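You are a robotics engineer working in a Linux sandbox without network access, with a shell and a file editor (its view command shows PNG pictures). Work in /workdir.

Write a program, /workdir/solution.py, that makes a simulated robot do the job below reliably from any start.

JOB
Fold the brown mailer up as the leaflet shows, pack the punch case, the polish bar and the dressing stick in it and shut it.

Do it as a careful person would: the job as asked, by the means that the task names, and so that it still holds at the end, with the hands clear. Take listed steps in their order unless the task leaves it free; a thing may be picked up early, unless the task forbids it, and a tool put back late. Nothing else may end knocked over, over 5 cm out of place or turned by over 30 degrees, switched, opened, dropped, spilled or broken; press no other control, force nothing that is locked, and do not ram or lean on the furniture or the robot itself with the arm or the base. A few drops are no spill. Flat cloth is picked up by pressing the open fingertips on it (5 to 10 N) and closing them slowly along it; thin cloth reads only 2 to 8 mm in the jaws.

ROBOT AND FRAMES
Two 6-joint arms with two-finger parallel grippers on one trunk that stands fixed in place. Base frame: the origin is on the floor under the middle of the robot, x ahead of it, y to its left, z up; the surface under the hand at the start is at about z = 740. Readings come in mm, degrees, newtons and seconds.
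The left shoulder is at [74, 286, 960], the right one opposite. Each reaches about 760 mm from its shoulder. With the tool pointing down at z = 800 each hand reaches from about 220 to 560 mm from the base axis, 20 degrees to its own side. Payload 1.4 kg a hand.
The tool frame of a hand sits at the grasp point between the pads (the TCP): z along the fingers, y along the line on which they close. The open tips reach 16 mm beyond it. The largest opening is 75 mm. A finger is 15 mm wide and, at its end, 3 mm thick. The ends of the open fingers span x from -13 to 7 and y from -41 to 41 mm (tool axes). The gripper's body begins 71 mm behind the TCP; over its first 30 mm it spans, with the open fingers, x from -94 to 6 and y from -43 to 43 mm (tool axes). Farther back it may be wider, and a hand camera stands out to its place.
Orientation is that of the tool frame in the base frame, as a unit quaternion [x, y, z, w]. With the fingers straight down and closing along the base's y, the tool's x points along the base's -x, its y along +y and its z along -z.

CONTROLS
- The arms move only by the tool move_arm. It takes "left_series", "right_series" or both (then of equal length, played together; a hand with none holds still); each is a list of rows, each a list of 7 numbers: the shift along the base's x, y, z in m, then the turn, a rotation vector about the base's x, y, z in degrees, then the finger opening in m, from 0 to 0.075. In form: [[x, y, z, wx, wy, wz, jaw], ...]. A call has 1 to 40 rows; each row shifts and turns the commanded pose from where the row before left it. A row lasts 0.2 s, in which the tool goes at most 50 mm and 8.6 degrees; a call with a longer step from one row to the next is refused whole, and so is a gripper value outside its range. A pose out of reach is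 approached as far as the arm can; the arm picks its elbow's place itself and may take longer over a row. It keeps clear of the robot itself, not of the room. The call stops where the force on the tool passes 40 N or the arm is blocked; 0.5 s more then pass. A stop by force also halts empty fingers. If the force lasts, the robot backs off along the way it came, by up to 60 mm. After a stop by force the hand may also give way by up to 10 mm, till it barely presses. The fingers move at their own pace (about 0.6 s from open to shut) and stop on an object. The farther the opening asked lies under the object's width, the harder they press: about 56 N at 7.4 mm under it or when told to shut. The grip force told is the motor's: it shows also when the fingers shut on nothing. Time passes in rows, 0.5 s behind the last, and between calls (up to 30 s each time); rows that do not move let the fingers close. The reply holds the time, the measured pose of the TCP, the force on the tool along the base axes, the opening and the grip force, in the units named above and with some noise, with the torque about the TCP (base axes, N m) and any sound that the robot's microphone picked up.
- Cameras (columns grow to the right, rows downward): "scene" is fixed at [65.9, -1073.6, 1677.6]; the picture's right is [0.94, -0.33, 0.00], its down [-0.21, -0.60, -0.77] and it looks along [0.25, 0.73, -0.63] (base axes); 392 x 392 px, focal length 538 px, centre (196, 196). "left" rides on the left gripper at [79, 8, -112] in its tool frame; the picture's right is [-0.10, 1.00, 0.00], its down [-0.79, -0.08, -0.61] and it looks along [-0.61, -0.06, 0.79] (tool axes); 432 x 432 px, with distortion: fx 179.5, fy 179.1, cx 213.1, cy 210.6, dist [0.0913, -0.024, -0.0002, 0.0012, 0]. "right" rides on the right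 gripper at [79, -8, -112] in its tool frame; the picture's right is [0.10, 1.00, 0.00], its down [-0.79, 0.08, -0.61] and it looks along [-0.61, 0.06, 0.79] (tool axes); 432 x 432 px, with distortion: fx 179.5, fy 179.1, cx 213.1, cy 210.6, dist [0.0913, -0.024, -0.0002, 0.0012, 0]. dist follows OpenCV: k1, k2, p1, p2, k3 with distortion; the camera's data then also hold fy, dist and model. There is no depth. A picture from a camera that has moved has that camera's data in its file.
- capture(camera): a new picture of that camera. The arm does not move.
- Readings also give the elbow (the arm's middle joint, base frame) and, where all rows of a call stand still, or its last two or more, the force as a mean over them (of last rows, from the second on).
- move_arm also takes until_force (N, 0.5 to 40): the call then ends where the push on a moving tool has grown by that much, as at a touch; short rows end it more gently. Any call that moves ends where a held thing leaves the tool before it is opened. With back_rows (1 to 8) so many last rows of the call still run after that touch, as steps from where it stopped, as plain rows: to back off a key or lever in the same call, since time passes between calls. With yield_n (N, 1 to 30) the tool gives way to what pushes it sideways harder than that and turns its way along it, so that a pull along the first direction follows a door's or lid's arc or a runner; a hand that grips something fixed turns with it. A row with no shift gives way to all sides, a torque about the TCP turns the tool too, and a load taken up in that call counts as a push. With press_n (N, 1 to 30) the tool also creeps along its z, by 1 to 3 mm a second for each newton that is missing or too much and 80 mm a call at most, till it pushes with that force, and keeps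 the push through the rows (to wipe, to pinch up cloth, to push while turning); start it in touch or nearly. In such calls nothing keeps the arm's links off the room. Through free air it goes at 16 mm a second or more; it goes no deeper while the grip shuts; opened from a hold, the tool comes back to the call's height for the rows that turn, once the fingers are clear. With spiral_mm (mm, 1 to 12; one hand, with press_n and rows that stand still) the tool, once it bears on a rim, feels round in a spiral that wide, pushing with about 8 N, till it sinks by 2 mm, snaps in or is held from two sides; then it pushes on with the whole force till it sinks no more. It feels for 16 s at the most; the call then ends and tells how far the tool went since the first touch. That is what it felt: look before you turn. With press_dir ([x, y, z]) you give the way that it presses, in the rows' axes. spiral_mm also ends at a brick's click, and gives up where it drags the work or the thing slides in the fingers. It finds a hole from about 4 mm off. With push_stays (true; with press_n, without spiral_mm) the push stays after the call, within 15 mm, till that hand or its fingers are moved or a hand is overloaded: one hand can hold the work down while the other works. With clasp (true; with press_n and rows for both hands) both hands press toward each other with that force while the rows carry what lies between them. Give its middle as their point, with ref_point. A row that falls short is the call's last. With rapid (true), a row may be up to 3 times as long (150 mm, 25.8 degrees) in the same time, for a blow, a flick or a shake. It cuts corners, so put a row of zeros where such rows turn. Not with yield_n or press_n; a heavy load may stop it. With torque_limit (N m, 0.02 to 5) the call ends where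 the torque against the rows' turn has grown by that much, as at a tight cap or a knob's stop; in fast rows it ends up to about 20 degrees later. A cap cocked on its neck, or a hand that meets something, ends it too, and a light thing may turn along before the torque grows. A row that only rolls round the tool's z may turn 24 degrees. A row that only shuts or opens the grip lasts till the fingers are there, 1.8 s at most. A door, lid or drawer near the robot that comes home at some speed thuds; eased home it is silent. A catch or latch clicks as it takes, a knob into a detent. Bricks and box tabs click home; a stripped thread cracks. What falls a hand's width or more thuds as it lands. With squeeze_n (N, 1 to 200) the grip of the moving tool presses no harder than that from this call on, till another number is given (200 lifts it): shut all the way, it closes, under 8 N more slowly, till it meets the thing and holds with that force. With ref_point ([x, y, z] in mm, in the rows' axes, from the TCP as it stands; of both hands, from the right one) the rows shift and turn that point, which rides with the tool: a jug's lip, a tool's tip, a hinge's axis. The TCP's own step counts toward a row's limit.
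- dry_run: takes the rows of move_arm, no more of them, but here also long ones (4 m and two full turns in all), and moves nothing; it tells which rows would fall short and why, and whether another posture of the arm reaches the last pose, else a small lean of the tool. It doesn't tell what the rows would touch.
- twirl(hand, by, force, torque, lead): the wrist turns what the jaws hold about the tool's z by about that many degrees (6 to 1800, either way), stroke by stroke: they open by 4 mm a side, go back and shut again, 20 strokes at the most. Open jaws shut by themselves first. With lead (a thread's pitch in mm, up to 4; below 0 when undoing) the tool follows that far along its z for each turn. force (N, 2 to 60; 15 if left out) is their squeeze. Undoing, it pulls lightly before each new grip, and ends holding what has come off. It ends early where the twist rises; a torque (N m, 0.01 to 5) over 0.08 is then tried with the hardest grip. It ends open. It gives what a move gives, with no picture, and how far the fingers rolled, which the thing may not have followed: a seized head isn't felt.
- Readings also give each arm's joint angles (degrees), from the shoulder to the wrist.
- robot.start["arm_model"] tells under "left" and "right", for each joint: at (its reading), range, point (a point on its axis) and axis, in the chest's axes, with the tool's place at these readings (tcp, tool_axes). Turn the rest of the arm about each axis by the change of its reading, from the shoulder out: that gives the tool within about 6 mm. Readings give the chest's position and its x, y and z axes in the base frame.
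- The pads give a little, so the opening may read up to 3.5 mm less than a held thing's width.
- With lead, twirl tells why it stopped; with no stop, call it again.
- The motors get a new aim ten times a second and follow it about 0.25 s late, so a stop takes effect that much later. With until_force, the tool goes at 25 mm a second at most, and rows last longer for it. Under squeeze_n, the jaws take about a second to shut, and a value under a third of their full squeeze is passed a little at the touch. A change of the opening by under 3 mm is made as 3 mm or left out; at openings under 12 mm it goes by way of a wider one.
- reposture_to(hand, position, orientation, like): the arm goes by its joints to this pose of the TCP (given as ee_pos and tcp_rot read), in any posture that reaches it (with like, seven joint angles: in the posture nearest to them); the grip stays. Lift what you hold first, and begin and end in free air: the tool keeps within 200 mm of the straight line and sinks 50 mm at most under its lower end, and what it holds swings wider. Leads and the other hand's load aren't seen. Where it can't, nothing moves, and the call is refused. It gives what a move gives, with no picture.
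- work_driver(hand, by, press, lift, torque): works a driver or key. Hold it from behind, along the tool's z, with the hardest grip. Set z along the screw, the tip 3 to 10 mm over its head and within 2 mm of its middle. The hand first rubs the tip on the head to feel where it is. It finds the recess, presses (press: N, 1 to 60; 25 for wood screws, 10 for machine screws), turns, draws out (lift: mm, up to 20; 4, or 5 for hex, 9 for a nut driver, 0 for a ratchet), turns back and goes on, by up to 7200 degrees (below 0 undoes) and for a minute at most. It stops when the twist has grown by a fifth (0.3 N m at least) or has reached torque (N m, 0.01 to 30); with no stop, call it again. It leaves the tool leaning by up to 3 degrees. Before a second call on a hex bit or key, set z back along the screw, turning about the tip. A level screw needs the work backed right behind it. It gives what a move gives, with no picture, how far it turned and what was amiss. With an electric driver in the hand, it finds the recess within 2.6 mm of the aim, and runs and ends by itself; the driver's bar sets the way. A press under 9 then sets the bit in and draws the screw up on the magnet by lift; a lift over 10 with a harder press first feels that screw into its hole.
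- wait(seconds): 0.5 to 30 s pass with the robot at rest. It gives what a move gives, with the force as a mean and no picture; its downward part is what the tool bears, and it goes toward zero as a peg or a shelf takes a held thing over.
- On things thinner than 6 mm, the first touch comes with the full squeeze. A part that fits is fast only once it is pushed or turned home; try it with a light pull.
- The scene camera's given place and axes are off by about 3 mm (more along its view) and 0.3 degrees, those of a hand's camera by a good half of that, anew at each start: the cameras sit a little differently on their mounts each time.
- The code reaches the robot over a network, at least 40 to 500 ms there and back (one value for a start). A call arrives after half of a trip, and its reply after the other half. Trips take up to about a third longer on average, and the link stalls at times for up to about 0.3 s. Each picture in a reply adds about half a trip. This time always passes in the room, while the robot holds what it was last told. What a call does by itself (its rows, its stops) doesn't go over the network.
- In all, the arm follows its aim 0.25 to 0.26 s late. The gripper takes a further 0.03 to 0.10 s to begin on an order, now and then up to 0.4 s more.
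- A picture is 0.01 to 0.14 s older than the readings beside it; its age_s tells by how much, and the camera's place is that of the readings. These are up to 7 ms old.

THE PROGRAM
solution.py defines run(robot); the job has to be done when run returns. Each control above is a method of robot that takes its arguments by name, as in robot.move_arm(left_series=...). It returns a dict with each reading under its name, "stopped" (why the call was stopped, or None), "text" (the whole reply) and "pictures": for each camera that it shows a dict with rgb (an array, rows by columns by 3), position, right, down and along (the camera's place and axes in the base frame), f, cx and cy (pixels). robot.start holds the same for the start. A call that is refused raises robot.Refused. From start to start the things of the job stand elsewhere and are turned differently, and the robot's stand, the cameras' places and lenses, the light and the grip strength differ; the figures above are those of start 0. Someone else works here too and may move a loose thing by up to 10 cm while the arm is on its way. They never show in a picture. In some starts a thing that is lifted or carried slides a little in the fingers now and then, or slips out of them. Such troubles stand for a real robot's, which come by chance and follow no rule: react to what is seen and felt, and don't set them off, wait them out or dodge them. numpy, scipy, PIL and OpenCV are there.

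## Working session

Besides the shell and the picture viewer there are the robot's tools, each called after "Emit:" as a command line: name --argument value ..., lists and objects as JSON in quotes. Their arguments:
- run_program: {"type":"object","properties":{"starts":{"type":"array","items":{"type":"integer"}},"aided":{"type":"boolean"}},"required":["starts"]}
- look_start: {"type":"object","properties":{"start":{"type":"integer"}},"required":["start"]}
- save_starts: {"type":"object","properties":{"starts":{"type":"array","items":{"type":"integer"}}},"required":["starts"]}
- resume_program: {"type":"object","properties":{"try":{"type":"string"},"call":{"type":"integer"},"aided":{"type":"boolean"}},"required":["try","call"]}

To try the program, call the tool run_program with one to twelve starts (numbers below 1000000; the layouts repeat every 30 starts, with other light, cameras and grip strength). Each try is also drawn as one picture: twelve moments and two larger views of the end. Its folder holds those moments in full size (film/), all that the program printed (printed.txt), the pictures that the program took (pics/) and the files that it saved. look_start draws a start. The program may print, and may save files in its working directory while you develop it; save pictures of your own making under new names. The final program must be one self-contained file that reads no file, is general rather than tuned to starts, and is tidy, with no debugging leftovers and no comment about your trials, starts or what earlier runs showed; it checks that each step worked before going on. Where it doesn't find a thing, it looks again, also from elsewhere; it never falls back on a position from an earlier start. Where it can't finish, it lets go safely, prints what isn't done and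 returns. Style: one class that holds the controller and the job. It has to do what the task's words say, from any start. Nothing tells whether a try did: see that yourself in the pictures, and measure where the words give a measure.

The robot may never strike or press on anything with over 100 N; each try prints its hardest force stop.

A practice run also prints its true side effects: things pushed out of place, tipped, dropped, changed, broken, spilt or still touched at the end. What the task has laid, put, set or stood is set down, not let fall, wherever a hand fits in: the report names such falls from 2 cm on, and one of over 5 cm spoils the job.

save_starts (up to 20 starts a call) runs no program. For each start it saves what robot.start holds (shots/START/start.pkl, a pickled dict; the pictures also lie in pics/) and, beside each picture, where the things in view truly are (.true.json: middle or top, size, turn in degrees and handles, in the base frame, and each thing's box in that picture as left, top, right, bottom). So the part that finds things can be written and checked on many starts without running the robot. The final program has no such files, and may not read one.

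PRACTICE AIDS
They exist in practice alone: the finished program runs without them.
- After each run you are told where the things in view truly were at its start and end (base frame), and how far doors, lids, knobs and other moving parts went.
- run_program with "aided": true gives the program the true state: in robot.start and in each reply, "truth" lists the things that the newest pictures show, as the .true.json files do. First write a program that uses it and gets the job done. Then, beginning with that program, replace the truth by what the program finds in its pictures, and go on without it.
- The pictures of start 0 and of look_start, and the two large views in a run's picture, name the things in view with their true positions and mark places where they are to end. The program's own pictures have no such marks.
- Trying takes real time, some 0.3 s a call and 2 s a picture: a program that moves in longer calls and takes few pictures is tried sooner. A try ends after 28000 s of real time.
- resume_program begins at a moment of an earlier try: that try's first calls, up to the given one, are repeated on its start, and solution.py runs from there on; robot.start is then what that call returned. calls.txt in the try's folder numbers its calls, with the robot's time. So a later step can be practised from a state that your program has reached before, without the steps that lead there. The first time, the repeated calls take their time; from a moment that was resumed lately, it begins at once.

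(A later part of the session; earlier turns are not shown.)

```bash
cd /workdir && cat dev/ops3.py dev/ops4.py dev/e44.py
```

```text
def WM(t): return 0.0052*(0.4*t+8)+np.interp(t,[137,143,155],[0,0.25,0.5])
def back_wall(d,top=148):
    th=58
    d.travel(right=[at([-20,-117,140],rz(0),75),at([90,-117,90],rz(90),75)],left=park(1))
    for it in range(3):
        P=pinch(d,'right',(59,-117),180,69.5,th+1,3,roll=-90,g=-1,keep=True,sq=14,fa=20); d.A['bw']=th
        if MOCK or d.last['right_gripper_width']>58: break
        d.go(right=P(3,th,75),hold=2,quiet=True); d.go(right=P(30,0),quiet=True); track(d,d.angles('right','again'))
    def W(t,j=None,out=0,m=0,N=0):
        F=m/0.118
        return face('lbe',{'bw':t,'lbe':np.interp(t,[58,80,105,135,145,155],[5,0,0,-9,-19,-42])},(112+0.44*out,131+0.9*out),63,-1,j,F=(0,0,-F-N),at_=np.array([59*(N-F)/(N+F+1e-9),95,0]))
    d.travel(left=W(th,36,out=32)); d.go(left=W(th),v=20); d.go(left=W(th,0),hold=3,squeeze_n=200); d.angles('left','grip')
    d.go(right=P(3,th,75),left=W(th,m=WM(th),N=2),hold=2,quiet=True); d.go(right=[P(25,th-5),at([20,-215,130],rx(25)@rz(90),0)],quiet=True); d.angles('left','away')
    a=th
    for b in (90,115,135,143,148,top):
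        d.A['bw']=b; d.go(left=[W(t,m=WM(t),N=np.interp(t,[135,145],[2,5])) for t in np.linspace(a,b,6)[1:]],hold=1); d.angles('left',b); a=b
    def B(t,j=None,out=0): return face('lbe',{'bw':t,'lbe':np.interp(t,[85,135,145,155],[0,-9,-19,-42])},(112+0.44*out,131+0.9*out),63,-1,j,F=(0,0,-np.interp(t,[85,148],[0,4])),at_=np.array([0,95,0]))
    d.go(left=[B(t) for t in np.linspace(top,86,8)],hold=1); d.A['bw']=85; d.angles('left','back')
    d.go(left=B(86,36),hold=2); d.go(left=B(86,out=32)); track(d,d.angles('left','off'))
    d.travel(left=park(1),right=park(-1)); track(d,d.angles('scene')); d.A['bw']=82
def inside_holder(d,s,N=15,x=-12,y=36):
    h=HAND[s]; R=ry(-23)@rx(-s*4); f=(7,0,16); z=-(R@DOWN)[:,2]; p=np.array([x,s*y,2.])
    up=lambda k,N=0:at(p+k*z,R,0,f,[([0,0,-N],f)])
    d.travel(**{h:up(115)}); d.go(**{h:up(8)},v=20,quiet=True); d.go(**{h:[up(0),up(0,N)]},v=4,hold=1,quiet=True)
    return lambda:d.go(**{h:[up(0),up(115)]},quiet=True)
EAR={'b':([-20,45,90,130,155],[(0,35,30),(5,35,35),(22,32,52),(30,30,65),(32,30,70)]),'f':([-20,45,90,155],[(10,25,55),(10,22,58),(8,20,65),(2,22,70)])}
def ear(d,s,w,top=153):
    h=HAND[s]; n=h[0]+w+'e'; sx=1 if w=='b' else -1
    def P(e,F=0,out=0,hh=22):
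        lb,lo,yw=(np.interp(e,EAR[w][0],c) for c in np.array(EAR[w][1]).T); R=ry(-lb)@rx(-s*lo)@rz(s*yw); T=R@DOWN
        Rp,t=frame(n,{w+'w':85,n:e}); N=Rp[:,2]; tip=Rp@[sx*(59+hh),s*(95+47),0]+t
        reach=8*abs(T[:,0]@N)+3*abs(T[:,1]@N)
        return at(tip-reach*N-out*T[:,2],R,0,(-1,0,16),[(F*(N+[0,0,-0.6*(e>55)]),(-1,0,16))])
    F=lambda e:0.0015*(0.4*max(e,0)+8)/0.047
    d.travel(**{h:P(-24,out=100,hh=24)}); d.go(**{h:P(-24,hh=24)},v=20,quiet=True); a=-24
    for b in (20,60,100,130,top):
        d.A[n]=b; d.go(**{h:[P(e,F(e)*(e>-5),hh=np.interp(e,[55,top],[24,13])) for e in np.linspace(a,b,7)[1:]]},hold=b==top); d.angles(HAND[-s],b); a=b
    d.A[n]=85
    for a,b in ((top,120),(120,95)):
        d.go(**{h:[P(e,F(top)*max(0,(e-85)/(top-85)),hh=np.interp(e,[95,top],[9,13])) for e in np.linspace(a,b,5)[1:]]}); d.angles(HAND[-s],b)
    d.go(**{h:[P(72,hh=10),P(72,out=100)]}); track(d,d.angles(HAND[-s],'free'))
def roll(d,s,free,X=8,lb=33,seq2=([(30,25,44),(55,28,46),(75,30,48)],[(90,35,51),(95,48,54)],[(95,60,56),(95,72,58)],[(92,84,58),(90,90,58)]),crease=True):
    h=HAND[s]; k=h[0]; go=lambda p,**kw:d.go(**{h:p},**kw)
    if crease:
        d.travel(**{h:at([-42,s*215,120],ry(-8),75)})
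        for it in range(3):
            P=pinch(d,h,(-45,s*178.2),-s*90,71.1,31,10*s,roll=90*s,sq=12,fa=18,keep=True)
            ok=MOCK or d.last[h+'_gripper_width']>58
            go(P(3,31,75),hold=2,quiet=True,squeeze_n=200); go([P(15,22),P(50,0)],quiet=True); track(d,d.angles(h,'free'))
            if ok: break
    un=lambda a:np.array([0,s*np.cos(np.radians(a)),np.sin(np.radians(a))])
    def pt(a,b,c,r=50): return np.array([X,s*98,1.5])+73.3*un(a)+6.9*un(a+b)+r*un(a+b+c)-1.5*un(a+b+c+90)
    def B(p,t,j,F=(0,0,0),l=lb): f=(4*(l>12),-s*j/2,16); return at(p,rz(s*15*min(1,t/30)*(l-10)/(lb-10))@ry(-l)@rx(-s*t),j,f,[(np.array(F),f)])
    M=0.1
    go([B([X,s*270,60],50,0,l=10),B([X,s*262,8],50,0,l=10)],quiet=True); go(B([X,s*238,5],50,0,l=10),v=8,quiet=True)
    seq=[(3,2,18),(15,5,20),(30,7,22),(45,8,22),(65,8,22),(80,8,22)]
    go([B(pt(*q,r=r)-4*un(sum(q)+90),50,0,un(sum(q)+90)*M/0.12,l) for q,r,l in zip(seq,np.linspace(55,44,6),np.linspace(10,lb,6))],v=12,quiet=True); d.A.update({k+'ow':80,k+'wt':8,k+'iw':22}); d.angles(h,'up')
    def pin(b,c,r,a=88,zA=35):
        p=pt(a,b,c,r); dw=abs(p[1]-s*101); dz=np.clip(p[2]-zA,0,np.sqrt(max(75**2-dw**2,0)))
        return B(p,np.degrees(np.arctan2(dz,dw)),np.hypot(dz,dw),un(a+b+c+90)*M/0.05*[1,0,1]+un(a+b+c)*2*[1,0,1])
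    go(B(pt(80,8,22,44)-2*un(200),50,75,un(200)*1.2),hold=2,quiet=True)
    for part in seq2:
        d.A.update({k+'ow':88,k+'wt':part[-1][0],k+'iw':part[-1][1]})
        r=go([pin(*q) for q in part],n=3,squeeze_n=200); d.angles(h,part[-1])
        if part is seq2[0]: free()
    r=go((None,None,0),hold=3); d.angles(h,'sq')
def click(d,s,X=10):
    h=HAND[s]; heard=[]
    def go(p,**kw): r=d.go(**{h:p},**kw); heard.append('click' in r['text'])
    P=lambda z,j=None,N=0,Ff=0:at([X,s*95,z],ry(-34),j,(-1,0,16),[([0,0,-N],(6,0,-71)),([0,0,-Ff],(-1,0,10))])
    go(P(18),n=2,hold=2,squeeze_n=6,quiet=True); go(P(13,N=3,Ff=3),n=3); d.angles(h,'down')
    for z,N in ((10,9),(8,15),(7,20),(6,25)):
        done=any(heard); go(P(z,N=N,Ff=3),n=3,hold=1); d.angles(h,N)
        if done: break
    if not MOCK and not any(heard): raise RuntimeError('no click')
    go(P(10,N=3),n=3,quiet=True); go(P(10,30,N=3),hold=2,quiet=True,squeeze_n=200); go(back_off(d,h,100),quiet=True); track(d,d.angles(h,'free'))
def upright(d,s,w,th):
    h=HAND[s]; sx=1 if w=='b' else -1; O=np.array([sx*59,s*96,1.5]); lb=33 if w=='b' else 25
    def P(t,j=None,N=0,out=0):
        Q=ry(-sx*(t-78)); R=ry(-lb-sx*0.6*(t-78)); return at(O+Q@[-sx*25,0,47]-out*(R@DOWN)[:,2],R,j,(-1,0,16),[([0,0,-N],(-1,0,16))],M=(0,-sx*0.015*N,0))
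    d.travel(**{h:P(th,40,out=60)}); d.go(**{h:P(th)},v=20,quiet=True); d.go(**{h:P(th,0)},hold=4,squeeze_n=12); d.angles(h,'grip')
    d.go(**{h:P(93,N=4)},n=6,hold=1); d.angles(h,'up'); d.go(**{h:P(87)},n=3,quiet=True); d.go(**{h:P(87,40)},hold=2,squeeze_n=200,quiet=True); d.go(**{h:P(87,out=60)},quiet=True); track(d,d.angles(h,'free')); d.A[w+'w']=85
def pack(d,h,name,x,z,lb,again=True):
    t=ITEMS[name]; s=SIDE[h]; p=d.M.T@(np.array([*t['centre'][:2],740.])-d.c); a=t['yaw']-vr(d.M)[2]; w=t['size'][1]; f=(-15,0,16)
    v=np.array(t['centre'][:2])-[60,300*s]; az=np.degrees(np.arctan2(v[1],v[0]))-vr(d.M)[2]; a=(a+s*45+90)%180-90-s*45
    lean=np.degrees(np.arcsin(max(0,np.hypot(*v)-515)/256)); R=rz(az)@ry(-lean)@rz(a-az)
    G=lambda k,j=None,l=0:at(p+[0,0,k]-[np.cos(np.radians(az))*l,np.sin(np.radians(az))*l,0],R,j,f)
    z0=3+0.5*(w+20)*abs((R@DOWN)[2,1])
    d.travel(**{h:G(70,w+24,40)}); u=d.angles(h).get(name,t)
    if np.hypot(*(np.array(u['centre'][:2])-t['centre'][:2]))>4: ITEMS[name]=u; print('moved',u['centre']); return pack(d,h,name,x,z,lb)
    if lean>6:
        Q=rz(az)@ry(-lean-17); u=rz(az)@[-1,0,0]; L=np.hypot(*v)-490; g=(5,0,16); D=lambda k,l=0,N=0:at(p+[0,0,k]+l*u,Q,0,g,[(np.array([0,0,-N])+0.5*N*u*(l>0),g)])
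        d.travel(**{h:D(45)}); d.go(**{h:[D(17),D(17,0,6)]},v=8); d.go(**{h:[D(17,L,6),D(17,L),D(70,L+20)]},v=15); ITEMS[name]=d.angles(h).get(name,{**t,'centre':np.array(t['centre'][:2])*0+[530,270]}); print(ITEMS[name]); return pack(d,h,name,x,z,lb)
    d.go(**{h:G(25)},quiet=True); d.settle(h,quiet=None); d.go(**{h:G(z0)},v=12,hold=1); d.go(**{h:G(z0,0)},hold=5,squeeze_n=20); d.go(**{h:[G(z0+15),G(110,l=70)]},v=25,hold=2)
    Q=ry(-lb)@rx(-s*12)@rz(-s*90); zax=(Q@DOWN)[:,2]
    P=lambda k,j=None:at(np.array([x,0,z+z0+w/2*np.sin(np.radians(lb))])-k*zax,Q,j,f)
    Q=ry(-lb)@rz(-s*90)@ry(0); zax=(Q@DOWN)[:,2]
    d.travel(**{h:[at([-30,s*280,130],ry(-lb)@rz(-s*50),None,f),at([-50,s*160,120],ry(-lb)@rz(-s*70),None,f),P(115-z)]}); d.go(**{h:P(12)},v=25,quiet=True); d.settle(h,quiet=None); d.go(**{h:P(-1)},v=5,hold=2); d.go(**{h:P(-1,w+10)},hold=4,squeeze_n=200); d.go(**{h:P(110-z)},v=25,quiet=True)
    T=d.angles(h,'packed'); track(d,T); print([(n,d.M.T@(np.array(u['centre'])-d.c),u['yaw'],u['tilt']) for n,u in T.items() if n in ITEMS])
ITEMS={'punch case':{'centre':[620,321],'yaw':93,'size':[125,42]},'polish bar':{'centre':[563,-230],'yaw':148,'size':[110,36]},'dressing stick':{'centre':[361,-318],'yaw':-5,'size':[100,25]}}
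TRAY={'fw':89,'bw':89,'lfe':90,'rfe':90,'lbe':90,'rbe':90,**{k+n:90 for k in 'lr' for n in('ow','wt','iw')}}
def tuck_grip(d,s,t=0,l=0,j=None,out=0,m=0):
    az=55*s; o=out*np.array([np.cos(np.radians(az)),np.sin(np.radians(az))])
    return face('tuck',dict(d.A,tuck=t,lid=l),np.array([287,s*62])+o,az,-s,j,M=(0,-m,0))
def hold_tuck(d,s):
    h=HAND[s]; d.travel(**{h:tuck_grip(d,s,j=40,out=70)}); d.go(**{h:tuck_grip(d,s,out=15)},quiet=True); d.settle(h,quiet=None); d.go(**{h:tuck_grip(d,s)},v=10,quiet=True); d.go(**{h:tuck_grip(d,s,j=0)},hold=4,squeeze_n=200)
def drop_tuck(d,s,t=0,l=0):
    h=HAND[s]; d.go(**{h:tuck_grip(d,s,t,l,j=30)},hold=2,quiet=True); d.go(**{h:tuck_grip(d,s,t,l,out=70)},quiet=True)
def wing(d,s,top=162):
    h=HAND[s]; n=h[0]+'wing'
    def P(e,F=0,out=0):
        R=ry(-np.interp(e,[-15,30,90,162],[-8,3,18,42]))@rx(-s*45)@rz(s*65); T=R@DOWN
        Rp,t=frame(n,dict(d.A,**{n:e})); N=Rp[:,2]; tip=Rp@[198,s*(87.3+50),0]+t
        return at(tip-(8*abs(T[:,0]@N)+3*abs(T[:,1]@N))*N-out*T[:,2],R,0,(-1,0,16),[(F*N,(-1,0,16))])
    F=lambda e:0.0028*(0.4*max(e,0)+8)/0.05
    d.travel(**{h:P(-16,out=60)}); d.go(**{h:P(-16)},v=20,quiet=True); a=-16
    for b in (30,90,130,150,top):
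        d.A[n]=b; d.go(**{h:[P(e,F(e)*(e>-5)) for e in np.linspace(a,b,7)[1:]]},hold=b==top); d.angles(h,b); a=b
    d.A[n]=88
    d.go(**{h:[P(e,F(top)*max(0,(e-88)/(top-88))) for e in np.linspace(top,75,8)[1:]]},quiet=True); d.go(**{h:P(75,out=60)},quiet=True); track(d,d.angles(h,'free'))
def pin(d,n,A,pt,R,Fn=0,Ft=0,off=0):
    Rp,t=frame(n,dict(d.A,**A)); N=Rp[:,2]; T=R@DOWN
    return at(Rp@[*pt,0]+t-(off+8*abs(T[:,0]@N)+3*abs(T[:,1]@N))*N,R,0,(-1,0,16),[(Fn*N+Ft*Rp[:,0],(-1,0,16))])
def shut(d,k=0.0046,bend=True):
    Mt=lambda t:k*min(0.4*t+8,max(0,t-40)); Ml=lambda l:k*min(0.4*l+8,l)
    if bend:
        d.go(right=[tuck_grip(d,-1,t,-2,m=k*(0.4*t+8)) for t in np.linspace(0,80,10)],hold=1); d.angles('left','bent')
        d.go(right=[tuck_grip(d,-1,t,0,m=Mt(t)) for t in (70,55,42)],quiet=True); drop_tuck(d,-1,42); track(d,d.angles('left','free'))
    d.A.update(tuck=40)
    def S(off=0,F=0): return pin(d,'bw',{},(59+50,-30),rz(17)@rx(56)@rz(-35),F,0,off)
    def both(l,t,r=55,oT=0):
        A={'lid':l,'tuck':t}; Fn=Mt(t)/r*1000*(oT==0); m=Ml(l)-Fn*(r+115*np.cos(np.radians(t)))/1000; Ft=m/0.115/np.sin(np.radians(t))
        Rp=frame('tuck',dict(d.A,**A))[0]; F=Fn*Rp[:,2]+Ft*Rp[:,0]
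        return dict(left=pin(d,'tuck',A,(246.7+r,-22),ry(-np.interp(l+t,[45,172],[20,40]))@rx(-20)@rz(-90),Fn,Ft,oT),right=S(0,max(0,F[0]+0.3*F[2])))
    def path(*pts,**kw):
        P=[both(*p) for p in pts]; d.A.update(lid=pts[-1][0],tuck=pts[-1][1]); d.go(**{h:[p[h] for p in P] for h in SIDE},**kw); d.angles('left',pts[-1])
    d.travel(left=[at([-40,160,250],ry(-20)@rx(-25)@rz(-60),0),both(0,40,55,30)['left']],right=[at([110,-200,120],rx(45)@rz(-65),0),S(25)])
    path((0,40,55,2),v=10)
    path((12,50),(18,65),(22,85),n=3)
    path((26,100),(32,114),n=3)
    path((42,115),(52,115),n=3)
    path((58,115,52),(64,113,46),n=3)
    p=d.want['left']; d.go(left=[(p[0]+[-18,0,10],None,None,np.zeros(6)),(p[0]+[-25,10,75],None)],right=S(10)); track(d,d.angles('left','off'))
    def L(l,r=92,F=None,off=0): return pin(d,'lid',{'lid':l},(131.7+r,0),ry(-10)@rx(-20)@rz(-90),F,0,off)
    d.go(left=L(62,F=0,off=20),quiet=True); d.go(left=[L(62,F=1),L(70,F=3),L(80,F=3),L(88,F=3)],n=3); d.angles('left',88); d.go(left=L(91,F=9),n=3,hold=2); d.angles('left','pressed')
    d.go(left=L(90,F=0,off=0),n=3); d.angles('left','eased'); d.go(left=L(90,F=0,off=50)); d.angles('left','free')
    d.travel(left=park(1),right=[at([110,-200,110],rx(45)@rz(-65),0),park(-1)]); d.angles(); d.r.wait(seconds=20); d.angles()
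def run(robot):
    d=Dev(robot,c=(383,6),yaw=0); track(d,d.angles()); d.A=dict(TRAY,lwing=96,rwing=96); d.jaw['right']=0
    if MOCK: d.want['right']=tuck_grip(d,-1)[:2]
    R=rx(-45); H=lambda z,N=0:at([-10,95,z],R,0,(-1,0,16),[([0,0,-N],(-1,0,16))])
    d.travel(left=at([-10,130,120],R,0)); d.go(left=H(86),v=15); d.settle('left'); d.go(left=[H(77),H(77,12)],v=4,hold=1); d.angles('right','held')
    for l in (0,6,12,18,24,30,36,44,52,60):
        d.A['lid']=l; d.go(right=tuck_grip(d,-1,0,l),n=2,hold=2); d.angles('left',l)
    for l in (40,20,0,10,20,30):
        d.A['lid']=l; d.go(right=tuck_grip(d,-1,0,l),n=3,hold=2); d.angles('left',l)
```

```bash
cd /workdir; cat mk.sh lg.sh lc.sh; cat dev/mock.py; cat dev/clear.py; cat mont.py
```

```text
#!/bin/bash
cd /workdir; cat "$@" > solution.py; python3 -c "import ast;ast.parse(open('solution.py').read())"
#!/bin/bash
cd /workdir; f=$(ls -d runs/*/ | tail -1); cat ${f}log.txt | tail -${1:-60}; grep -A12 Traceback ${f}printed.txt | tail -6
#!/bin/bash
# compact log: angle changes only
cd /workdir; f=$(ls -d runs/*/ | tail -1); grep -v "^t" ${f}log.txt | tail -${1:-200} | sed 's/^   > //; s/, /,/g' | cut -c1-150 | tr '\n' '|' ; echo; grep -A22 Traceback ${f}printed.txt | tail -4
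import pickle,sys,builtins,numpy as np,traceback
from scipy.spatial.transform import Rotation as Rot
g={}; exec(open('/workdir/solution.py').read().replace("open('log.txt','w')","open('/tmp/mocklog.txt','w')"),g); exec(open('/workdir/dev/clear.py').read(),g)
src=open('/workdir/solution.py').read().split('\n')
def where(): return [f.lineno for f in traceback.extract_stack() if f.filename=='<string>'][:-1]
class Mock:
    def __init__(s):
        s.start=pickle.load(open('/workdir/shots/27/start.pkl','rb')); s.r=dict(s.start); s.r['stopped']=None; s.r['text']=''; s.n=0; s.r['truth']=[]; s.at={}
    def plan(s,d,st):
        worst={}; N=len(next(iter(st.values())))
        for i in sorted({*range(0,N,2),N-1}):
            for h in st: s.at[h]=st[h][i]
            C={h:g['cloud'](d,h,*s.at[h][:3]) for h in s.at}
            def note(k,v): worst[k]=min(worst.get(k,99),round(v))
            for h in st:
                for k,P in C[h].items():
                    if k=='finger' and not d.free: continue
                    note(f'{h[0]} {k}/table',P[:,2].min())
                    for n in g['PANELS']: note(f'{h[0]} {k}/{n}',g['pdist'](P,n,d.A))
                    B=P@d.M.T+d.c; B=B[(abs(B[:,1])<260)&(B[:,2]<900)]
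                    if len(B): note(f'{h[0]} {k}/robot',B[:,0].min()-180)
            if len(C)==2: note('hands',g['cKDTree'](np.vstack(list(C['left'].values()))).query(np.vstack(list(C['right'].values())))[0].min()-12)
        bad={k:v for k,v in worst.items() if v<7}
        if bad: print('line',where(),bad)
    def move_arm(s,**k):
        s.n+=1
        for h in ('left','right'):
            p=np.array(s.r[h+'_ee_pos']); R=Rot.from_quat(s.r[h+'_tcp_rot']); worst=(99,)
            for row in k.get(h+'_series',[]):
                if np.linalg.norm(row[:3])>0.05 or np.linalg.norm(row[3:6])>8.6: print('row too long',s.n,h,np.round(row,3))
                p=p+np.array(row[:3])*1000; R=Rot.from_rotvec(row[3:6],degrees=True)*R; m=g['margin'](h,p,R.as_matrix())
                if m<worst[0]: worst=(round(m,1),p,g['ik'](h,p,R.as_matrix()))
                s.r[h+'_gripper_width']=row[6]*1000
            if worst[0]<6: print('call',s.n,'line',where(),h,*worst)
            s.r[h+'_ee_pos']=list(p); s.r[h+'_tcp_rot']=list(R.as_quat())
        return dict(s.r)
    def capture(s,camera): return dict(s.r)
    def wait(s,seconds): return dict(s.r)
g['MOCK']=True; g['Dev'].settle=lambda *a,**k:None
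if len(sys.argv)>1: g['Dev'].__init__.__defaults__=(g['CAL27'],(float(sys.argv[1]),float(sys.argv[2])),float(sys.argv[3]))
g['run'](Mock())
# offline: hand point cloud against the mailer, table and the other hand
import numpy as np,cv2
from scipy.spatial import cKDTree
def box(x,y,z,d=6):
    g=[np.linspace(a,b,max(2,int(abs(b-a)/d)+1)) for a,b in (x,y,z)]; P=np.stack(np.meshgrid(*g,indexing='ij'),-1); m=np.ones(P.shape[:3],bool); m[1:-1,1:-1,1:-1]=0; return P[m]
def hand(j,s):
    parts={}
    f=[]
    for z in np.arange(16,-61,-3.):
        x0=np.interp(z,[-60,-55,-42,16],[-72,-70,-55,-9]); t=np.interp(z,[-60,0,16],[21,5,3])
        for x in np.linspace(x0,6.5,int((6.5-x0)/4)+2):
            for sg in (1,-1): f+=[(x,sg*j/2,z),(x,sg*(j/2+t),z)]
    parts['finger']=np.array(f); w=max(43,j/2+22)
    parts['rack']=np.r_[box((-94,-70),(-w,w),(-71,-60)),box((-94,6),(-43,43),(-88,-71))]
    a=np.radians(np.arange(0,360,15)); parts['cyl']=np.array([(-44+28*np.cos(b),28*np.sin(b),z) for b in a for z in np.arange(-200,-88,8.)])
    parts['cam']=np.r_[box((66,92),(8*s-13,8*s+13),(-133,-107)),box((-16,70),(8*s-5,8*s+5),(-125,-115))]
    return parts
def wrist(h,q):
    pts,ax,tcp,R=chain(h,q); out=[]
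    a=np.radians(np.arange(0,360,30))
    def tube(p0,p1,r):
        d=(p1-p0)/np.linalg.norm(p1-p0); u=np.cross(d,[0.3,0.5,0.8]); u/=np.linalg.norm(u); v=np.cross(d,u)
        return [p0+(p1-p0)*t+r*(np.cos(b)*u+np.sin(b)*v) for t in np.linspace(0,1,int(np.linalg.norm(p1-p0)/10)+2) for b in a]
    W=pts[4]; out+=tube(W+(pts[3]-W)*0.4,W+(pts[3]-W)*1.4,32); out+=tube(pts[3],pts[2],30)
    out+=tube(W,W+85*ax[4]*SIDE[h],30)
    return np.array(out)
def cloud(d,h,p,R,j):
    parts={k:v@R.T+p for k,v in hand(j,SIDE[h]).items()}
    try: parts['arm']=(wrist(h,ik(h,d.c+d.M@p,d.M@R))-d.c)@d.M
    except Exception: pass
    return parts
def pdist(P,n,A):
    R,t=frame(n,A); L=(P-t)@R; poly=np.array(PANELS[n][3],float); a=poly; b=np.roll(poly,-1,0); e=b-a
    w=L[:,None,:2]-a; u=np.clip((w*e).sum(-1)/(e*e).sum(-1),0,1); de=np.linalg.norm(w-u[...,None]*e,axis=-1).min(1)
    cr=((a[:,1]>L[:,None,1])!=(b[:,1]>L[:,None,1]))&(L[:,None,0]<a[:,0]+(L[:,None,1]-a[:,1])*e[:,0]/np.where(e[:,1]==0,1e-9,e[:,1]))
    return np.hypot(np.where(cr.sum(1)%2==1,0,de),np.maximum(abs(L[:,2]-1.5)-1.5,0)).min()
def check(d,tag,A,lim=10,**poses):
    C={}; out=[]
    for h,po in poses.items():
        j=po[2] if po[2] is not None else 3; C[h]=cloud(d,h,po[0],po[1],j); q=ik(h,d.c+d.M@po[0],d.M@po[1])
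        s=f"{h[0]} m{margin(h,d.c+d.M@po[0],d.M@po[1]):.0f} q{None if q is None else np.round(q).astype(int)}"
        for k,P in C[h].items():
            if P[:,2].min()<lim+(10 if k!='finger' else -5): s+=f' {k}/table {P[:,2].min():.0f}'
            for n in PANELS:
                v=pdist(P,n,A)
                if v<lim: s+=f' {k}/{n} {v:.0f}'
            B=P@d.M.T+d.c; B=B[(abs(B[:,1])<330)&(B[:,2]<900)]
            if len(B) and B[:,0].min()<195: s+=f' {k}/robot x={B[:,0].min():.0f}'
        out.append(s)
    if len(C)==2:
        v=cKDTree(np.vstack(list(C['left'].values()))).query(np.vstack(list(C['right'].values())))[0].min(); out.append(f'hands {v:.0f}')
    builtins.print(tag,' | '.join(out))
class D:
    def __init__(s,x,y,yaw=0): s.c=np.array([x,y,740.]); s.M=rz(yaw)
import sys,glob,cv2,numpy as np
# mont.py run cam [cols scale crop(x0,y0,x1,y1) first last]
run=sorted(glob.glob(f'runs/{sys.argv[1]}*'))[-1]; cam=sys.argv[2]
kw=dict(a.split('=') for a in sys.argv[3:])
fs=sorted(glob.glob(f'{run}/pics/*_{cam}.png')) if cam!='film' else sorted(glob.glob(f'{run}/film/*.png'))
if 'n' in kw:
    ns=set(int(x) for x in kw['n'].split(',')); fs=[f for f in fs if int(f.split('/')[-1].split('_')[0]) in ns]
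if 'r' in kw:
    a,b=map(int,kw['r'].split(',')); fs=[f for f in fs if a<=int(f.split('/')[-1].split('_')[0])<=b]
if 'last' in kw: fs=fs[-int(kw['last']):]
ims=[]
for f in fs:
    im=cv2.imread(f)
    if 'left' in f or 'right' in f: im=im[::-1,::-1].copy()
    if cam=='*': im=cv2.resize(im,(432,432))
    if 'c' in kw: x0,y0,x1,y1=map(int,kw['c'].split(',')); im=im[y0:y1,x0:x1]
    s=float(kw.get('s',1)); im=cv2.resize(im,None,fx=s,fy=s,interpolation=cv2.INTER_CUBIC if s>1 else cv2.INTER_AREA)
    cv2.putText(im,f.split('/')[-1][:-4],(3,14),0,0.5,(0,255,255),1); ims.append(im)
k=int(kw.get('k',4))
while len(ims)%k: ims.append(0*ims[0])
out=np.vstack([np.hstack(ims[i:i+k]) for i in range(0,len(ims),k)]); cv2.imwrite(kw.get('o','v/a.png'),out); print(run,out.shape)
```

```bash
cd /workdir && sed -i 's/for l in (0,6,12,18,24,30,36,44,52,60)/for l in (0,6,12,18,24,30,36,44,52)/' dev/e44.py && ./mk.sh dev/base2.py dev/geo.py dev/ops.py dev/ops2.py dev/ops3.py dev/ops4.py dev/e44.py && python3 dev/mock.py 383 6 1 | tail; ls runs | tail -5; ls start0 start0/pics
```

```text
065_start27
066_start27
067_start27
068_start27
069_start27
start0:
pics

start0/pics:
000_left.json
000_left.png
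000_right.json
000_right.png
000_scene.json
000_scene.png
```

Emit:
resume_program --try "066_start27" --call 450 --aided true

```text
start 27: the program ran to its end; ended at 798 s after 36 calls; force stops 0; side effects: parcel flap is still touched; parcel left roll is still touched; picture: runs/070_start27/film.png
truly, at the start (base frame, mm): brown mailer middle [372.0, 45.0, 741.0], turned -89.0 degrees; punch case middle [620.0, 321.0, 748.0], turned 93.0 degrees; brown mailer inside top [376.0, 45.0, 743.0], turned -89.0 degrees; polish bar middle [560.0, -230.0, 748.0], turned 149.0 degrees; dressing stick middle [361.0, -315.0, 748.0], turned -6.0 degrees; brown mailer right inner wall middle [376.0, -169.0, 741.0], turned to 0.0 degrees (shut 90.0, open 0.0); brown mailer right wall top middle [375.0, -130.0, 741.0], turned to 0.0 degrees (shut 90.0, open 0.0); brown mailer right outer wall middle [375.0, -90.0, 741.0], turned to -0.0 degrees (shut 90.0, open 0.0); brown mailer left front ear middle [276.0, 165.0, 741.0], turned to -0.0 degrees (shut 90.0, open 0.0); brown mailer left outer wall middle [370.0, 180.0, 741.0], turned to -0.0 degrees (shut 90.0, open 0.0); brown mailer right back ear middle [469.0, -75.0, 741.0], turned to 0.0 degrees (shut 90.0, open 0.0); brown mailer front wall middle [277.0, 43.0, 741.0], turned to -0.0 degrees (shut 90.0, open 0.0); brown mailer right front ear middle [280.0, -78.0, 741.0], turned to -0.0 degrees (shut 90.0, open 0.0); brown mailer left wall top middle [370.0, 220.0, 741.0], turned to 0.0 degrees (shut 90.0, open 0.0); brown mailer left inner wall middle [369.0, 259.0, 741.0], turned to 0.0 degrees (shut 90.0, open 0.0); brown mailer left back ear middle [465.0, 168.0, 741.0], turned to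 0.0 degrees (shut 90.0, open 0.0)
truly, at the end (base frame, mm): brown mailer middle [383.0, 6.0, 741.0], turned -89.0 degrees; punch case middle [397.0, 0.0, 751.0], turned 91.0 degrees; brown mailer inside top [387.0, 6.0, 743.0], turned -89.0 degrees; polish bar middle [394.0, 11.0, 768.0], turned -89.0 degrees; dressing stick middle [395.0, 6.0, 785.0], turned 91.0 degrees; brown mailer left wall top middle [381.0, 100.0, 815.0], turned to 82.5 degrees (shut 90.0, open 0.0); brown mailer left lid wing middle [391.0, 90.0, 854.0], turned to 96.0 degrees (shut 90.0, open 0.0); brown mailer left outer wall middle [381.0, 104.0, 778.0], turned to 90.3 degrees (shut 90.0, open 0.0); brown mailer left inner wall middle [381.0, 97.0, 779.0], turned to 96.9 degrees (shut 90.0, open 0.0); brown mailer left front ear middle [349.0, 100.0, 777.0], turned to 90.0 degrees (shut 90.0, open 0.0); brown mailer tuck flap middle [375.0, 6.0, 946.0], turned to 3.1 degrees (shut 90.0, open 0.0); brown mailer right lid wing middle [394.0, -77.0, 854.0], turned to 96.8 degrees (shut 90.0, open 0.0); brown mailer lid middle [417.0, 7.0, 866.0], turned to 26.8 degrees (shut 90.0, open 0.0); brown mailer front wall middle [324.0, 5.0, 778.0], turned to 89.6 degrees (shut 90.0, open 0.0); brown mailer back wall middle [442.0, 7.0, 778.0], turned to 89.7 degrees (shut 90.0, open 0.0); brown mailer right wall top middle [385.0, -89.0, 815.0], turned to 80.6 degrees (shut 90.0, open 0.0)
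truly, parts that move: brown mailer right inner wall turns from 90 (shut) to 0 (open) degrees: 0 at the start, 0 to 98.7 on the way, 98.7 at the end; brown mailer right wall top turns from 90 (shut) to 0 (open) degrees: 0 at the start, 0 to 80.7 on the way, 80.6 at the end; brown mailer right outer wall turns from 90 (shut) to 0 (open) degrees: -0 at the start, -0 to 89.7 on the way, 89.7 at the end; brown mailer left front ear turns from 90 (shut) to 0 (open) degrees: -0 at the start, -0 to 90 on the way, 90 at the end; brown mailer left outer wall turns from 90 (shut) to 0 (open) degrees: -0 at the start, -0 to 90.3 on the way, 90.3 at the end; brown mailer right back ear turns from 90 (shut) to 0 (open) degrees: 0 at the start, 0 to 89.5 on the way, 89.5 at the end; brown mailer front wall turns from 90 (shut) to 0 (open) degrees: -0 at the start, -0 to 89.6 on the way, 89.6 at the end; brown mailer right front ear turns from 90 (shut) to 0 (open) degrees: -0 at the start, -0 to -0 on the way, -0 at the end
```

```bash
cd /workdir && ./lg.sh 60 | cut -c1-170; cat runs/070_start27/printed.txt | tail -5
```

```text
   > 755  bw=89.2 fw=89.5 llw=96.1 low=89.7 lwt=82.4 l=-1.6 rbe=89.5 riw=98.7 rlw=96.9 rwt=80.7 m=[383, 6, 741, 1, 0]
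t759.2 l tip[-12.9  95.9  86.4] err[-1.9  0.8  0.5] [0.3 0.4 0.3] F[0.0, 1.6, 1.8] jaw 0.0 
t760.5 l tip[-11.1  95.   85.6] err[-0.1 -0.  -0.4] [ 0.1 -0.2  0. ] F[-2.0, 0.2, 0.4] jaw 0.0 settled 1
t762.8 l tip[-14.3  96.   75.3] err[-3.4  0.9 -1.6] [ 0.4 -0.4 -0. ] F[2.6, 0.7, 13.6] jaw 0.0 
   > 763 held 
t765.1 r tip[ 63.5 -61.8 228.3] err[ 0.5  0.8 -0.3] [-0.1 -0.3  0.1] F[2.4, -0.1, 0.8] jaw 2.0 
   > 765 0 row=89.7
t767.3 r tip[ 46.7 -62.  227.9] err[-0.2  0.6 -0.1] [ 0.  -0.8  0. ] F[2.8, -0.8, 1.9] jaw 2.0 
   > 767  l=4.3
   > 767 6 
t769.5 r tip[ 33.3 -62.1 226.4] err[2.3 0.4 0.5] [ 0.1 -1.  -0.1] F[2.2, -1.1, 2.8] jaw 2.0 
   > 770  bw=91.0 l=7.2 tf=3.6
   > 770 12 
t771.7 r tip[ 19.3 -62.  223.7] err[3.9 0.6 1.7] [ 0.1 -1.5 -0.2] F[2.7, 0.2, 2.8] jaw 2.0 
   > 772  l=11.7 tf=5.4
   > 772 18 
t773.9 r tip[  6.2 -61.8 219.8] err[6.  0.7 3.3] [ 0.2 -1.6 -0.4] F[3.0, -1.2, 2.7] jaw 2.0 
   > 774  l=16.3 tf=7.0
   > 774 24 
t776.1 r tip[ -9.8 -62.1 213.7] err[4.5 0.5 4.2] [ 0.3 -1.9 -0.4] F[2.4, -0.9, 2.6] jaw 2.0 
   > 776  l=22.5
   > 776 30 
t778.4 r tip[-24.1 -62.  206.1] err[3.9 0.5 5.1] [ 0.3 -1.7 -0.6] F[2.6, -1.3, 2.3] jaw 2.0 
   > 778  l=28.5
   > 778 36 liw=96.9
t780.6 r tip[-38.9 -62.3 196.1] err[5.8 0.3 8.5] [ 0.7 -2.6 -0.6] F[1.5, -1.6, 2.8] jaw 2.0 
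   > 781  l=34.2 tf=10.1
   > 781 44 
t782.7 r tip[-55.2 -62.5 180.4] err[4.2 0.  8.5] [ 0.8 -2.9 -0.5] F[-2.5, -4.6, 6.7] jaw 2.0 
   > 783  l=44.1
   > 783 52 
t785.1 r tip[-34.  -62.2 198.1] err[2.7 0.4 3.6] [ 0.4 -1.4 -0.5] F[-3.5, -4.2, 3.0] jaw 2.0 
   > 785  bw=88.9 l=36.7 tf=4.7
   > 785 40 
t787.6 r tip[ 10.1 -63.4 220.2] err[-0.  -0.8 -0.1] [ 0.2 -0.4 -0.4] F[-2.3, -1.0, 1.2] jaw 2.0 
   > 788  l=20.0 tf=0.4
   > 788 20 
t790.0 r tip[ 62.  -62.7 228.4] err[-0.9 -0.2 -0.2] [ 0.   0.7 -0.4] F[-5.1, -0.8, -0.4] jaw 2.0 
   > 790  l=0.9 tf=-1.7
   > 790 0 
t792.5 r tip[ 35.8 -62.3 226.8] err[-0.4  0.2 -0.1] [ 0.1 -0.3 -0.4] F[2.6, -0.8, 3.4] jaw 2.0 
   > 792  l=10.0 tf=0.1
   > 792 10 
t794.9 r tip[ 10.7 -62.4 221.1] err[0.6 0.2 0.7] [ 0.2 -0.6 -0.2] F[0.9, -0.8, 3.7] jaw 2.0 
   > 795  l=18.6
   > 795 20 
t797.3 r tip[-13.  -62.3 211.9] err[1.5 0.3 2.5] [ 0.3 -0.9 -0.2] F[2.8, -0.4, 3.1] jaw 2.0 
   > 797  l=26.8 tf=3.1
   > 797 30 
```

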